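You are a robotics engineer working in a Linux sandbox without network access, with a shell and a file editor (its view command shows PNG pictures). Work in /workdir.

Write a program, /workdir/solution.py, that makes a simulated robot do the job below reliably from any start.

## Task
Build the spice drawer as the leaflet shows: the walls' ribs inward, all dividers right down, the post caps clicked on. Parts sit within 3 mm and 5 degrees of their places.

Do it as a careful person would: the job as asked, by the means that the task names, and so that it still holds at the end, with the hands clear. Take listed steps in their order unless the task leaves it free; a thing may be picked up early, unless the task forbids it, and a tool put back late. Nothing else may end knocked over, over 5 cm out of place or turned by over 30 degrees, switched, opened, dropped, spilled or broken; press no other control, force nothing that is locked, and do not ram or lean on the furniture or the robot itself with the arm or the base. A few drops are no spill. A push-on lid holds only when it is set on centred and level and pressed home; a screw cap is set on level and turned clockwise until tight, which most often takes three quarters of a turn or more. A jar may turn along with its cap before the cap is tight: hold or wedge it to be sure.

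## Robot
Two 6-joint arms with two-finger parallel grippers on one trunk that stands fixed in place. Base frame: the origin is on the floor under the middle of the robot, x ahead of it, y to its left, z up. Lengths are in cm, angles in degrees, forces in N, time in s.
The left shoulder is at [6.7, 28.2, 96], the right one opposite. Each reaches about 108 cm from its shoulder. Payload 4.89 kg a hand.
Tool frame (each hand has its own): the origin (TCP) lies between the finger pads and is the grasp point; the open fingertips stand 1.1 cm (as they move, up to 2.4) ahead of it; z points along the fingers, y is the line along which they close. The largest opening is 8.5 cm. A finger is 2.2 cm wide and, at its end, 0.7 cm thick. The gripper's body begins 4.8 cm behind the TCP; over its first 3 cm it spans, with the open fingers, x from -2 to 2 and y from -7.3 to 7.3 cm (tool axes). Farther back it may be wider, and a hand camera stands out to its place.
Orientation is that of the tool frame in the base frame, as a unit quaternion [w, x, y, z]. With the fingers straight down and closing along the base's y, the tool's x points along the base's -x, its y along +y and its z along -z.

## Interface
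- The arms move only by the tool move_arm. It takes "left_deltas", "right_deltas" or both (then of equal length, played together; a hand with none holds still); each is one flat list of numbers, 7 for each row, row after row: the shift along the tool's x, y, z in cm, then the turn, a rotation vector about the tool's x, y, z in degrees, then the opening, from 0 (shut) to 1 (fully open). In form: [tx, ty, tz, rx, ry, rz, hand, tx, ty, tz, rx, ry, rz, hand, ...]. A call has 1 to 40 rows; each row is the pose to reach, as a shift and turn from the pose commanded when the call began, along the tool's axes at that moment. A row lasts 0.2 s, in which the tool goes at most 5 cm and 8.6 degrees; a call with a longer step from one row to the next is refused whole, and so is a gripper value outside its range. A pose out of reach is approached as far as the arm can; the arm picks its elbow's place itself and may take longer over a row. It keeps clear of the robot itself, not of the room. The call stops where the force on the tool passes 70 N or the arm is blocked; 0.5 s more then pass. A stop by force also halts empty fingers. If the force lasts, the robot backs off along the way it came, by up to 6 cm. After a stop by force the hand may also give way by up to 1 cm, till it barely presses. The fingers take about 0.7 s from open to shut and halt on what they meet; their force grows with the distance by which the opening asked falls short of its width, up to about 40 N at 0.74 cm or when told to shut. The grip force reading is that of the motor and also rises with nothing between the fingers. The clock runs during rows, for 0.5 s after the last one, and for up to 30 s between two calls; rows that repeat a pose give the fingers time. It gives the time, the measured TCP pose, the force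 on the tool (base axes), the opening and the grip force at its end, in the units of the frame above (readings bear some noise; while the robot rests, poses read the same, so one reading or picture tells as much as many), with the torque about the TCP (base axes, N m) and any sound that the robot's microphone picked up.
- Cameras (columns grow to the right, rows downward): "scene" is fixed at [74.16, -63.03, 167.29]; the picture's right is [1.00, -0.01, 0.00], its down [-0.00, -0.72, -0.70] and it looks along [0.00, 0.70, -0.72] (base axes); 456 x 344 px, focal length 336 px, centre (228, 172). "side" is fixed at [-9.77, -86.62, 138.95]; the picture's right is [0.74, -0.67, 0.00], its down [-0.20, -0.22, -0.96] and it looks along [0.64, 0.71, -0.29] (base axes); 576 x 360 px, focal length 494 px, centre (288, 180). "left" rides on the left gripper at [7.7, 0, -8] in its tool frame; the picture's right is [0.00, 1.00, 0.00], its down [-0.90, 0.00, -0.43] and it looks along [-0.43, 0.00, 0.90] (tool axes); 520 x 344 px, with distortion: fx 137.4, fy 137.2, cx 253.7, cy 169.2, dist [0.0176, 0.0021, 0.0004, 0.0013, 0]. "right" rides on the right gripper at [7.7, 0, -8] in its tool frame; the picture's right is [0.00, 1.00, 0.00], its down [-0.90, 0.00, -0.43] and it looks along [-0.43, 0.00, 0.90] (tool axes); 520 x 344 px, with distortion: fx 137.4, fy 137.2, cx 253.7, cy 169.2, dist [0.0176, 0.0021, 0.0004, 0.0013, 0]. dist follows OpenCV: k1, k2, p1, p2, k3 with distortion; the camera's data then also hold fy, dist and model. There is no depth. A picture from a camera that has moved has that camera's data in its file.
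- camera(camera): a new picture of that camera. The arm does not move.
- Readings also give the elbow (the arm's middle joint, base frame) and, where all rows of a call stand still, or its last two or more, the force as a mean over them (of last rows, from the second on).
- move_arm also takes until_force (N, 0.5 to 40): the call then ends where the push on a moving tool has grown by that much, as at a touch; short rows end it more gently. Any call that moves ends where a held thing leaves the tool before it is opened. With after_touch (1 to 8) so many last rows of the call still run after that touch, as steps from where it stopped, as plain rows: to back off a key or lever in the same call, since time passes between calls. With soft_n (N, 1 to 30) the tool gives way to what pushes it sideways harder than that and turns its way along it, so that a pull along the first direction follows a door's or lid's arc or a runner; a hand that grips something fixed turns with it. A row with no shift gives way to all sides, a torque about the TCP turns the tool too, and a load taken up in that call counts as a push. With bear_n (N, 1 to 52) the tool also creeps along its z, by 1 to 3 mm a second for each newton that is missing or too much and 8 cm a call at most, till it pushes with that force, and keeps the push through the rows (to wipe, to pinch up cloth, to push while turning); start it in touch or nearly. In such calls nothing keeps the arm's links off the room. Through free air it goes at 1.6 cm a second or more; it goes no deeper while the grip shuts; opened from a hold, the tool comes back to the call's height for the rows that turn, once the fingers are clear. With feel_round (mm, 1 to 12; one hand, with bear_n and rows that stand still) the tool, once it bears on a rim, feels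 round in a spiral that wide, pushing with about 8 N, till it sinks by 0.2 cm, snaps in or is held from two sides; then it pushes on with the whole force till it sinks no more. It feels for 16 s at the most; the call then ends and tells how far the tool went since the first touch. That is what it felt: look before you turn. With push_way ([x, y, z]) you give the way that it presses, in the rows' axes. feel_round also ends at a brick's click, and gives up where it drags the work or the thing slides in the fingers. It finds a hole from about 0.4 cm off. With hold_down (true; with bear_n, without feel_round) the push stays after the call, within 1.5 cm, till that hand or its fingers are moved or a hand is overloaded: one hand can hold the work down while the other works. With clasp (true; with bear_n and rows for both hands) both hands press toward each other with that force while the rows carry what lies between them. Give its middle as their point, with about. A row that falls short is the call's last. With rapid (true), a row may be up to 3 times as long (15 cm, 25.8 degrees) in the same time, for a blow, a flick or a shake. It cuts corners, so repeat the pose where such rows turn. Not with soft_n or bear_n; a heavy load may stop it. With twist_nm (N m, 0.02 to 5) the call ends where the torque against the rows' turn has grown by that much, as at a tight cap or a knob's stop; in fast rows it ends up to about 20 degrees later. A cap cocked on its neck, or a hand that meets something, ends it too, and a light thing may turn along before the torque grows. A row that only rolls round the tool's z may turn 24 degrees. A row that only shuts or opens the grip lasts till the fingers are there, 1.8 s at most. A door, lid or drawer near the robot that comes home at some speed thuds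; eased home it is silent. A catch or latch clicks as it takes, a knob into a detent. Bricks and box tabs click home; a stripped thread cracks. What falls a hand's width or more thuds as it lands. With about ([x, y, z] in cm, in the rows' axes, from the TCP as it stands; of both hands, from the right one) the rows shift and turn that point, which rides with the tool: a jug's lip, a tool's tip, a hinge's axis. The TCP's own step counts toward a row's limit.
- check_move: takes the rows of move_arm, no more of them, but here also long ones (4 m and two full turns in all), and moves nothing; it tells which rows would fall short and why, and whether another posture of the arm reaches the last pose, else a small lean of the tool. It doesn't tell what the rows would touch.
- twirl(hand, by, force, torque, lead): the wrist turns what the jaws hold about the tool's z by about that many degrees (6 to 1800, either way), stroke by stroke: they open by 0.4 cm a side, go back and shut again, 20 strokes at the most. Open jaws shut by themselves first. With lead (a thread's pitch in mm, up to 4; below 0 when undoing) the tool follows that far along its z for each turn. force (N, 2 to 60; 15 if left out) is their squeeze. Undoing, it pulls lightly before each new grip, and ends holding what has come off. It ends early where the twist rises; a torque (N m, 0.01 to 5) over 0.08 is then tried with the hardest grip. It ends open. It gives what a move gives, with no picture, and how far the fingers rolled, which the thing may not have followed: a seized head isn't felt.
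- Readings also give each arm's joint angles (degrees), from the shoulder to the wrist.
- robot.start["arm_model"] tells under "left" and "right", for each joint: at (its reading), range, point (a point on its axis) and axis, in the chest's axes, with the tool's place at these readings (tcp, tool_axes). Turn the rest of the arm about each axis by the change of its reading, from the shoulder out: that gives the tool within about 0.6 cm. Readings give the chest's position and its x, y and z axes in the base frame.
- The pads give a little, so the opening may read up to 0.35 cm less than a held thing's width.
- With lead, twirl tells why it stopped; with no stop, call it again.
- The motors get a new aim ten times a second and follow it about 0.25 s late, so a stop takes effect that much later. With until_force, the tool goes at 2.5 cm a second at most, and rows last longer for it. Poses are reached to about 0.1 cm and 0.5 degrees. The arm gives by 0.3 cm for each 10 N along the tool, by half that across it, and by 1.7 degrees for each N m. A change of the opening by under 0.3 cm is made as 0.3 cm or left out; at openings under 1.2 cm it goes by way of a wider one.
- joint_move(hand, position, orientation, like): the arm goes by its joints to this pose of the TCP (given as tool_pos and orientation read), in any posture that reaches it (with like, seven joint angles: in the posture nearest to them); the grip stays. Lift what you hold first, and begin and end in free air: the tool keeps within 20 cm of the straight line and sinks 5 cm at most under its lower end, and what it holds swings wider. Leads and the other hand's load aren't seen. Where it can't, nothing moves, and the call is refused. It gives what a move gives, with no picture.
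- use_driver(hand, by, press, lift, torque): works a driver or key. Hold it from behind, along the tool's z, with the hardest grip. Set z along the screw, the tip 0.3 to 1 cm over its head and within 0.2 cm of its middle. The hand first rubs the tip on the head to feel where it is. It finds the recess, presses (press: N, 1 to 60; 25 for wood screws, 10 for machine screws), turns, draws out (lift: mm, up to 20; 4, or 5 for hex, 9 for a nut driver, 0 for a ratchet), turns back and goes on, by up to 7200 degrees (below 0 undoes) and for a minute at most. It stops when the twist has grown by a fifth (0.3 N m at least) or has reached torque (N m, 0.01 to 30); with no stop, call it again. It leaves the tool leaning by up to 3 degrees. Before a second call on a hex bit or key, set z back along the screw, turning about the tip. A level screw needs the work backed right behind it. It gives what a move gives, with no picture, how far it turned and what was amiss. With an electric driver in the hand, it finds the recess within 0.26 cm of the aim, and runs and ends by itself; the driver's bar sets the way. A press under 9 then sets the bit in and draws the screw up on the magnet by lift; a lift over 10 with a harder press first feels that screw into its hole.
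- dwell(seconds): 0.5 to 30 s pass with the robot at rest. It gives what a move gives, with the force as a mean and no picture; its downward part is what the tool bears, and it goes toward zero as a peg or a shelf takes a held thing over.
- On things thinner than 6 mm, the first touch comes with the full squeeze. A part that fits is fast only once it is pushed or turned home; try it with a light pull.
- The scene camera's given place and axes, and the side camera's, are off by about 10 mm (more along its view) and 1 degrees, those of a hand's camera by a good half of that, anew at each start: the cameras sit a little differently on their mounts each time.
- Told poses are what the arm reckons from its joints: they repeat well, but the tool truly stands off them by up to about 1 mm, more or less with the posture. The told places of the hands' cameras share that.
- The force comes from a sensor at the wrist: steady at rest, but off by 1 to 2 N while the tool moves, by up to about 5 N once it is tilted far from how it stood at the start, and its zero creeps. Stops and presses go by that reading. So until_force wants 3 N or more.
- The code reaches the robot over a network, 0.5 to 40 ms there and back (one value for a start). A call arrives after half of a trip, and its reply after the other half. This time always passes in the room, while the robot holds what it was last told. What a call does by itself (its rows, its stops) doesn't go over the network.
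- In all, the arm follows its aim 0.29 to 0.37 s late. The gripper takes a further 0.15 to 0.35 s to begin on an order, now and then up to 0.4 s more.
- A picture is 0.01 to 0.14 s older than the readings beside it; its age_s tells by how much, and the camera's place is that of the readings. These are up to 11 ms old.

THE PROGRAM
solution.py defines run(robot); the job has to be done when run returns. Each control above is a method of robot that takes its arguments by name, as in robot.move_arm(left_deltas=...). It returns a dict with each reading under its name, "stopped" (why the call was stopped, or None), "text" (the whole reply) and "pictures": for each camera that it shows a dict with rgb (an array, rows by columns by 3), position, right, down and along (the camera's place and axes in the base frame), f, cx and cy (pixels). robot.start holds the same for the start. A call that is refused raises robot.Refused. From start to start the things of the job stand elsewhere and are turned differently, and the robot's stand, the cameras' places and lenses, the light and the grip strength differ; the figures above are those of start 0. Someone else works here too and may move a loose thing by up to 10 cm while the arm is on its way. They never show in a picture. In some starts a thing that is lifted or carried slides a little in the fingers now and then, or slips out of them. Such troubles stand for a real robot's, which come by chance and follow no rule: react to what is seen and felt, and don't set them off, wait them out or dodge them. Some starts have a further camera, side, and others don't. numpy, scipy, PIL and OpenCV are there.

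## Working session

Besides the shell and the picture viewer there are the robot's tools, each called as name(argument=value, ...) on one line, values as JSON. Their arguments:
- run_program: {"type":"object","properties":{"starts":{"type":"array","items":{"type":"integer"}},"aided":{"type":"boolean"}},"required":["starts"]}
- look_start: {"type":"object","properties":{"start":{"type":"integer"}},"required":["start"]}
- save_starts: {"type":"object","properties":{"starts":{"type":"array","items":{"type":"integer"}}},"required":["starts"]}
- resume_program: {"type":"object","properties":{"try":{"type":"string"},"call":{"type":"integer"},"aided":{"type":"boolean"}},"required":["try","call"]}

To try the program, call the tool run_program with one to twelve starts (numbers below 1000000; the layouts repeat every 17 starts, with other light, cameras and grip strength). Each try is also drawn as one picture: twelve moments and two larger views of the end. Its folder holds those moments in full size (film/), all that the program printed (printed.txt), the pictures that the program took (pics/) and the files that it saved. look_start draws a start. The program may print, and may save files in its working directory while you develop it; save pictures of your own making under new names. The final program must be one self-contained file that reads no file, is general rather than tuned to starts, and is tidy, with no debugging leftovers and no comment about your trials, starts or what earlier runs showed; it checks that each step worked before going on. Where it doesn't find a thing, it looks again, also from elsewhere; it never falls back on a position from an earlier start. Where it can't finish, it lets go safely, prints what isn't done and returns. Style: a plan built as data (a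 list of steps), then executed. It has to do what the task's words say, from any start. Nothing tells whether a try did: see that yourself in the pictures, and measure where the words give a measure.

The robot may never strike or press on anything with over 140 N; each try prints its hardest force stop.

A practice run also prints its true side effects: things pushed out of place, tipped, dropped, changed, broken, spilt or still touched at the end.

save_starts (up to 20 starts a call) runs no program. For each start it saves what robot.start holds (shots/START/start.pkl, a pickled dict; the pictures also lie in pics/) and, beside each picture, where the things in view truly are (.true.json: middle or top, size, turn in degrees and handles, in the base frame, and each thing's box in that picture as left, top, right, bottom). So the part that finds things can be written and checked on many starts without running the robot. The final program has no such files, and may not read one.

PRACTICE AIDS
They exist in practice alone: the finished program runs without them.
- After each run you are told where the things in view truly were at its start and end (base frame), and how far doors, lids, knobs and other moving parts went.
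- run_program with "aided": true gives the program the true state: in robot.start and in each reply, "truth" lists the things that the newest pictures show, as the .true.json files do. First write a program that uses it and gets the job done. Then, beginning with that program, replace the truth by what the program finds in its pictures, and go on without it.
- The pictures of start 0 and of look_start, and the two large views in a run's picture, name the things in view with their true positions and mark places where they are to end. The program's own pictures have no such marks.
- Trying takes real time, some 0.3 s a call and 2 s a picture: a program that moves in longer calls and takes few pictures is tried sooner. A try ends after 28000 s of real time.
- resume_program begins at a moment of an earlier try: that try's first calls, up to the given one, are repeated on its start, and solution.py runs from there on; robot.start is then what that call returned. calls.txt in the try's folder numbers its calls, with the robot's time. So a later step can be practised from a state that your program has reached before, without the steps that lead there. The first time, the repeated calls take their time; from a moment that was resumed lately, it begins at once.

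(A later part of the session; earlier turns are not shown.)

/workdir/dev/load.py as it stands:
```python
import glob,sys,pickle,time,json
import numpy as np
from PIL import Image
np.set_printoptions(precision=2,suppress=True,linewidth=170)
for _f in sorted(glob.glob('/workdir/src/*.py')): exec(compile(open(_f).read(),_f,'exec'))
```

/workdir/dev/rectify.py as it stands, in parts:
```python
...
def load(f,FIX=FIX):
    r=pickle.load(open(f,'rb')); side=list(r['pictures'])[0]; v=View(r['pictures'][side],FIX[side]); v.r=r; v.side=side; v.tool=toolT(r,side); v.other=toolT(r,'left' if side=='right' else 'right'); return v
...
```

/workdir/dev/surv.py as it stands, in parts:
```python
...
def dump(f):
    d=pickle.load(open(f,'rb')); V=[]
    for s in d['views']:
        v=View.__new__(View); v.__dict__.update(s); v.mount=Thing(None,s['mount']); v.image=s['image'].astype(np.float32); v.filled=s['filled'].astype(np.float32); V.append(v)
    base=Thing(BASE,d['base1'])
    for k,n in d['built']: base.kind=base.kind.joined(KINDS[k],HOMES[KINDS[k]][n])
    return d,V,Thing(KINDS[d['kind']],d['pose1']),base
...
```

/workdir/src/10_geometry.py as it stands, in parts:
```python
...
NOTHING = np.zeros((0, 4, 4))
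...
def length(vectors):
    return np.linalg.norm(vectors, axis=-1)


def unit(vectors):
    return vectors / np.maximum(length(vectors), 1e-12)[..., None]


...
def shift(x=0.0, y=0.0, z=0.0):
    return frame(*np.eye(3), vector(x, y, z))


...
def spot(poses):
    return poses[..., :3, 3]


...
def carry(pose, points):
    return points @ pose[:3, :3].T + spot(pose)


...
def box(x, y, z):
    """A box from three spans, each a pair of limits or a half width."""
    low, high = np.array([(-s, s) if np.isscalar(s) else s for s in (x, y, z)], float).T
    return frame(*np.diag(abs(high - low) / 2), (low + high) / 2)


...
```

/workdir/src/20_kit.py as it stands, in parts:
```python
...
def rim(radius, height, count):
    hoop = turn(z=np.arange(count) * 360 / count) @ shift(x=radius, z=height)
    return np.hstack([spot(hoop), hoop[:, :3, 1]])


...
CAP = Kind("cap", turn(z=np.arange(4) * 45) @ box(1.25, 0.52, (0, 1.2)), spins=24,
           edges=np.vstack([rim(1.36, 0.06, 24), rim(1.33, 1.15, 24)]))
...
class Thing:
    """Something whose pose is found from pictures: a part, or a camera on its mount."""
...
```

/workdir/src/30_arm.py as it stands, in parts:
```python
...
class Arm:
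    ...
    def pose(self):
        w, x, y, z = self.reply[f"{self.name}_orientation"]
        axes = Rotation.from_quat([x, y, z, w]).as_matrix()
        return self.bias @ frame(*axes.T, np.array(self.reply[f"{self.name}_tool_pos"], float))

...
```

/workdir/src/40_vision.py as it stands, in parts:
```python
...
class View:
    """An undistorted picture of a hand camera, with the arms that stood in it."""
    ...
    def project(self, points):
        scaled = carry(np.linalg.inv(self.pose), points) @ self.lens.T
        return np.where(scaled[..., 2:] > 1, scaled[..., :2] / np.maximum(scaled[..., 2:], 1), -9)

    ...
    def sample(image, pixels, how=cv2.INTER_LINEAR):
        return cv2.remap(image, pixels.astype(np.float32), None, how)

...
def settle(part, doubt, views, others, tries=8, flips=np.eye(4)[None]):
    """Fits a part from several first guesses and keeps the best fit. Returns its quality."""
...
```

```bash
cd /workdir; export OMP_NUM_THREADS=1 OPENBLAS_NUM_THREADS=1; cat > dev/t_hole.py <<'E'
exec(open('/workdir/dev/load.py').read()); exec(open('/workdir/dev/surv.py').read())
import re
def contrast(v,cap):
    ring=lambda r:carry(cap.pose,rim(r,1.22,12)[:,:3])
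    g=[np.mean(v.sample(v.image,v.project(ring(r))[None]),-1)[0] for r in (0.15,0.85)]
    e=spot(v.pose)-cap.middle
    return np.mean(g[0]),np.median(g[1]),length(e),unit(e)@cap.pose[:3,2]
ims=[]
for s in (2,0,1,7,9,12,13,14):
    R=f'/workdir/runs/012_start{s}'
    d,V,p,b=dump(sorted(glob.glob(R+'/m*.pkl'))[0]); 
    mounts={}
    own=None
    takes=re.findall(r'take (left|right) cap@\[([^\]]*)\]',open(R+'/log.txt').read())
    pics=[(f,json.load(open(f))) for f in sorted(glob.glob(R+'/pics/*_left.json')+glob.glob(R+'/pics/*_right.json'),key=lambda f:int(f.split('/')[-1].split('_')[0]))]
    # mounts from dumps
    for f in sorted(glob.glob(R+'/m*.pkl'))[:12]:
        for w in pickle.load(open(f,'rb'))['views'][:1]:
            for g,j in pics:
                if length(np.array(j['position'])-spot(w['told']))<0.6 and np.array(j['along'])@w['told'][:3,2]>.9995: mounts[g.split('_')[-1][:-5]]=w['mount']
    for arm,xyz in takes:
        c=np.array(xyz.split(),float); out=[]
        for g,j in pics:
            if not g.endswith(arm+'.json') or arm not in mounts: continue
            e=np.array(j['position'])-c
            if length(e)<24 and -unit(e)@np.array(j['along'])>.75:
                j['rgb']=np.array(Image.open(g[:-4]+'png').convert('RGB'))
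                a=Arm(Dummy,arm); a.mount.pose=mounts[arm]; v=View(j,a,shift(z=-500)@box(1,1,1)[None])
                cap=Thing(CAP,shift(*c)); q=settle(cap,(.4,.4,.002,.01,.01,.01),[v],NOTHING,4)
                if q>.33 and length(spot(cap.pose)-c)<.6:
                    m,r,dist,cs=contrast(v,cap); out.append(f'{m/r:.2f}({r:.0f},{dist:.0f},{cs:.1f})')
        print(s,arm,c,*out[:7])
E
python dev/t_hole.py
```

```text
2 left [95.2  13.86 91.  ] 1.09(26,13,0.6) 1.02(46,17,0.7)
2 right [95.2  -8.83 91.  ] 0.99(35,13,0.5) 0.94(21,15,0.7) 0.94(29,17,1.0)
2 left [94.13  4.22 91.  ] 1.01(41,17,0.7) 0.95(44,19,0.9) 1.05(26,14,0.8) 1.01(44,19,0.7) 0.98(35,18,1.0)
2 left [71.19 46.76 91.  ] 0.99(46,24,1.0) 1.00(18,13,0.7) 1.05(42,19,0.7) 0.88(29,17,0.9)
2 left [67.73 37.11 91.  ] 0.97(39,14,0.5) 1.06(23,15,0.7) 1.01(29,17,0.9)
2 right [ 70.95 -41.68  91.  ] 1.01(34,18,0.8) 1.02(33,22,0.9) 1.01(51,20,1.0) 1.03(39,15,0.6) 0.99(56,16,0.9)
2 left [68.47  7.88 92.47] 1.01(55,22,0.9) 1.08(23,13,1.0) 0.93(16,14,0.7) 1.02(24,17,0.9)
2 left [82.4   8.33 92.6 ] 0.26(18,23,0.8) 0.46(13,16,0.6) 0.21(48,20,0.9) 0.30(23,17,0.9)
2 left [64.46 44.87 91.01] 0.53(42,23,1.0) 0.39(46,19,0.4) 0.15(22,17,0.9) 0.46(58,24,1.0) 0.04(21,17,0.9)
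2 left [64.11 44.74 91.  ] 0.53(42,23,1.0) 0.38(46,19,0.4) 0.14(22,17,0.9) 0.46(58,24,1.0) 0.04(21,17,0.9)
2 right [76.36  9.1  92.57] 0.81(27,13,0.4) 0.07(19,13,0.8) 0.12(13,16,0.8)
2 right [79.37 -3.2  92.53] 0.19(25,20,0.8) 0.08(32,17,0.8) 0.08(27,17,1.0)
0 left [94.24 24.01 91.  ] 1.03(49,14,0.6) 1.02(30,12,0.8) 1.03(37,18,0.7)
0 right [94.75 -2.9  91.  ] 0.94(23,13,0.8) 1.00(28,12,0.7) 1.03(27,17,0.6)
0 left [68.18 13.02 92.69] 0.98(30,21,0.9) 1.00(64,15,0.8) 0.99(39,14,0.8) 1.00(53,18,0.9)
0 right [ 62.81 -31.37  91.  ] 1.03(41,18,0.6) 1.00(52,21,0.8) 1.20(45,17,0.7) 1.02(34,13,0.7) 1.00(32,19,0.7)
0 right [ 70.53 -36.66  91.  ] 0.97(33,17,0.9) 0.99(31,12,0.9) 1.02(61,13,0.9) 1.00(47,17,0.9)
0 left [65.75 51.37 91.  ] 1.02(24,21,1.0) 1.02(32,14,0.7) 1.01(38,14,1.0) 0.99(44,18,0.8)
0 left [68.05  2.94 92.72] 1.00(46,18,0.6) 1.01(64,21,0.7) 1.00(33,13,0.7) 1.00(27,14,0.9) 1.03(21,18,0.8)
0 left [97.74 15.7  91.  ] 0.99(24,15,0.9) 0.99(39,20,0.8) 0.97(27,18,1.0) 1.00(37,16,0.8) 1.02(28,15,0.8) 1.03(25,18,1.0) 1.02(39,18,0.8)
0 left [97.75 15.83 91.  ] 0.99(24,15,0.9) 0.99(39,20,0.8) 0.97(27,18,1.0) 1.00(37,16,0.8) 1.02(28,15,0.8) 1.04(25,18,1.0) 1.02(39,18,0.8)
0 left [97.78 15.78 91.  ] 0.99(24,15,0.9) 0.99(39,20,0.8) 0.97(27,18,1.0) 1.00(37,16,0.8) 1.02(28,15,0.8) 1.03(25,18,1.0) 1.02(39,18,0.8)
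0 left [97.78 15.7  91.  ] 0.99(24,15,0.9) 0.99(39,20,0.8) 0.97(27,18,1.0) 1.00(37,16,0.8) 1.02(28,15,0.8) 1.03(25,18,1.0) 1.02(39,18,0.8)
0 left [97.73 15.69 91.  ] 0.99(24,15,0.9) 0.99(39,20,0.8) 0.97(27,18,1.0) 1.00(37,16,0.8) 1.02(28,15,0.8) 1.03(25,18,1.0) 1.02(39,18,0.8)
1 right [100.89 -15.86  91.  ] 0.98(39,13,0.6) 0.97(32,17,0.8) 1.01(40,18,0.6)
1 right [101.36  -1.68  91.  ] 1.02(63,21,0.4) 0.99(61,15,0.4) 1.01(45,18,1.0)
1 left [78.78 38.13 91.  ] 1.05(27,22,0.8) 1.07(21,24,0.9) 1.00(64,17,1.0) 1.02(106,17,0.9) 1.00(32,13,0.7) 0.96(46,15,0.5) 0.99(48,18,0.9)
1 right [ 72.35 -45.93  91.  ] 1.00(40,15,0.8) 1.02(78,11,0.8) 1.00(64,19,1.0) 0.93(35,13,0.9) 1.01(84,18,0.9)
1 right [73.43 -2.   92.56] 1.02(30,13,0.7) 1.01(24,18,0.8)
1 right [82.48 -8.64 92.6 ] 0.99(48,20,0.9) 1.00(27,14,0.8) 0.98(83,16,0.7) 1.01(20,18,0.8)
1 left [ 73.33 -12.09  92.62] 1.01(91,21,0.9) 0.98(96,14,0.9) 1.04(50,21,0.9) 1.00(71,19,1.0)
7 left [99.25  1.15 91.  ] 1.04(29,14,0.5) 0.98(39,13,0.6) 1.02(57,19,1.0)
7 left [100.27  22.04  91.  ] 0.98(48,13,0.5) 1.02(47,18,0.6) 1.04(29,18,0.6)
7 right [ 77.46 -36.11  91.  ] 1.03(36,21,0.8) 1.02(63,21,1.0) 1.00(56,22,0.8) 0.99(84,20,0.9) 0.98(70,21,1.0) 1.01(51,22,0.9) 1.01(72,20,0.8)
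7 left [74.27 48.72 91.  ] 0.99(77,24,1.0) 1.02(13,19,1.0) 1.01(81,20,1.0) 1.00(83,24,1.0) 1.01(73,24,1.0) 1.00(45,13,0.5) 1.07(33,14,0.6)
7 left [73.4  12.88 92.59] 1.03(38,21,0.9) 1.00(79,13,0.8) 1.02(58,13,0.9) 1.03(19,18,0.8)
7 right [73.27  2.92 92.63] 0.98(21,23,0.9) 0.94(18,23,0.9) 0.97(59,23,0.9) 0.99(65,23,0.9) 0.96(20,13,0.9) 0.88(43,14,0.8) 0.98(62,18,1.0)
9 left [96.63  8.28 91.  ] 1.00(35,12,0.5) 0.94(35,16,0.7) 1.02(30,17,0.6)
9 right [95.78 -4.88 91.  ] 0.97(42,14,0.5) 1.00(48,15,1.0) 0.98(49,18,0.6)
9 right [ 68.99 -35.22  91.  ] 1.00(44,22,0.8) 1.01(47,22,0.7) 1.01(103,15,1.0) 1.00(43,16,0.9) 0.95(50,15,0.8) 1.00(80,21,1.0) 1.00(81,23,1.0)
9 left [58.97 37.92 91.  ] 0.94(27,17,0.8) 1.02(31,20,1.0) 0.99(20,12,0.6) 0.99(76,14,0.4) 0.97(40,16,0.9)
9 left [68.58  8.39 92.67] 0.98(39,20,0.9) 1.01(66,19,1.0) 1.01(71,22,1.0) 1.00(61,15,0.6) 0.99(53,13,0.9) 1.04(26,17,0.8)
9 right [68.62 -2.   92.71] 1.01(62,23,0.9) 1.02(19,15,0.7) 1.00(43,15,0.7) 1.01(38,18,1.0)
12 left [100.31  15.48  91.  ] 1.01(36,13,0.6) 0.99(32,17,0.7) 0.99(39,17,0.6)
12 left [99.36  6.21 91.  ] 1.01(48,18,0.4) 1.00(46,21,0.5) 1.01(37,14,0.5) 0.99(45,14,0.6) 1.02(41,17,0.5)
12 right [ 72.14 -33.44  91.  ] 0.92(39,20,0.7) 1.10(54,19,1.0) 0.97(39,13,0.5) 0.97(39,14,0.9) 1.06(72,18,0.9)
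12 left [75.77 54.26 91.  ] 0.99(58,24,1.0) 1.01(71,23,1.0) 0.99(52,22,0.9) 0.97(21,14,0.6) 1.01(71,14,0.9) 1.03(34,18,0.9)
12 left [73.58 17.95 92.57] 0.99(41,21,0.9) 1.02(83,20,1.0) 1.00(81,23,1.0) 0.98(89,15,0.8) 1.00(42,16,0.7) 1.03(25,18,0.8)
12 left [82.39  7.69 92.59] 1.00(47,22,0.5) 1.00(38,13,0.7) 1.01(32,13,0.9) 1.01(85,18,1.0)
13 left [94.56 13.97 91.  ] 1.00(29,13,0.6) 1.01(57,17,0.7) 1.02(25,17,0.8)
13 left [94.83  2.3  91.  ] 1.03(42,20,0.4) 0.99(39,22,0.6) 0.98(46,14,0.5) 0.98(40,14,0.7) 0.98(38,17,0.6)
13 left [77.12 54.55 91.  ] 1.00(60,14,0.8) 1.00(47,21,1.0) 1.00(34,23,0.9) 0.99(42,14,0.4) 0.95(35,19,1.0) 0.95(54,17,0.9)
13 right [ 68.57 -32.73  91.  ] 0.99(100,22,0.9) 1.01(64,17,0.8) 0.99(56,18,0.6) 1.05(86,17,0.9)
13 left [68.63 17.69 92.74] 0.99(37,20,0.9) 1.01(18,12,0.5) 0.93(24,12,0.7) 1.02(74,17,0.9)
13 right [68.65  7.97 92.76] 1.02(86,22,0.9) 1.01(105,22,0.8) 0.98(106,22,0.8) 1.03(63,13,0.9) 1.01(65,20,0.7) 1.03(28,17,0.8)
14 left [94.25 16.75 91.  ] 1.02(46,15,0.6) 1.01(29,13,0.8) 1.06(32,19,1.0)
14 right [ 94.45 -14.    91.  ] 1.01(28,15,0.8) 0.91(41,22,0.4) 0.94(49,19,1.0)
14 left [66.37 44.32 91.  ] 1.04(26,24,0.7) 1.02(23,13,0.7) 0.95(28,14,0.5) 0.90(34,18,0.9)
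14 right [ 74.37 -42.44  91.  ] 1.02(38,22,0.9) 0.98(94,20,1.0) 1.01(56,22,1.0) 1.02(44,20,0.8) 1.02(71,17,1.0) 1.00(42,19,0.6) 0.99(32,19,0.9)
14 left [68.21  7.98 92.65] 0.99(34,21,0.9) 0.99(80,24,0.9) 1.01(56,22,0.8) 1.01(43,13,0.9) 1.01(49,19,0.8) 1.01(95,18,0.9)
14 right [68.01 -1.94 92.75] 0.97(63,14,0.9) 0.97(26,15,0.8) 1.04(54,19,1.0)
```

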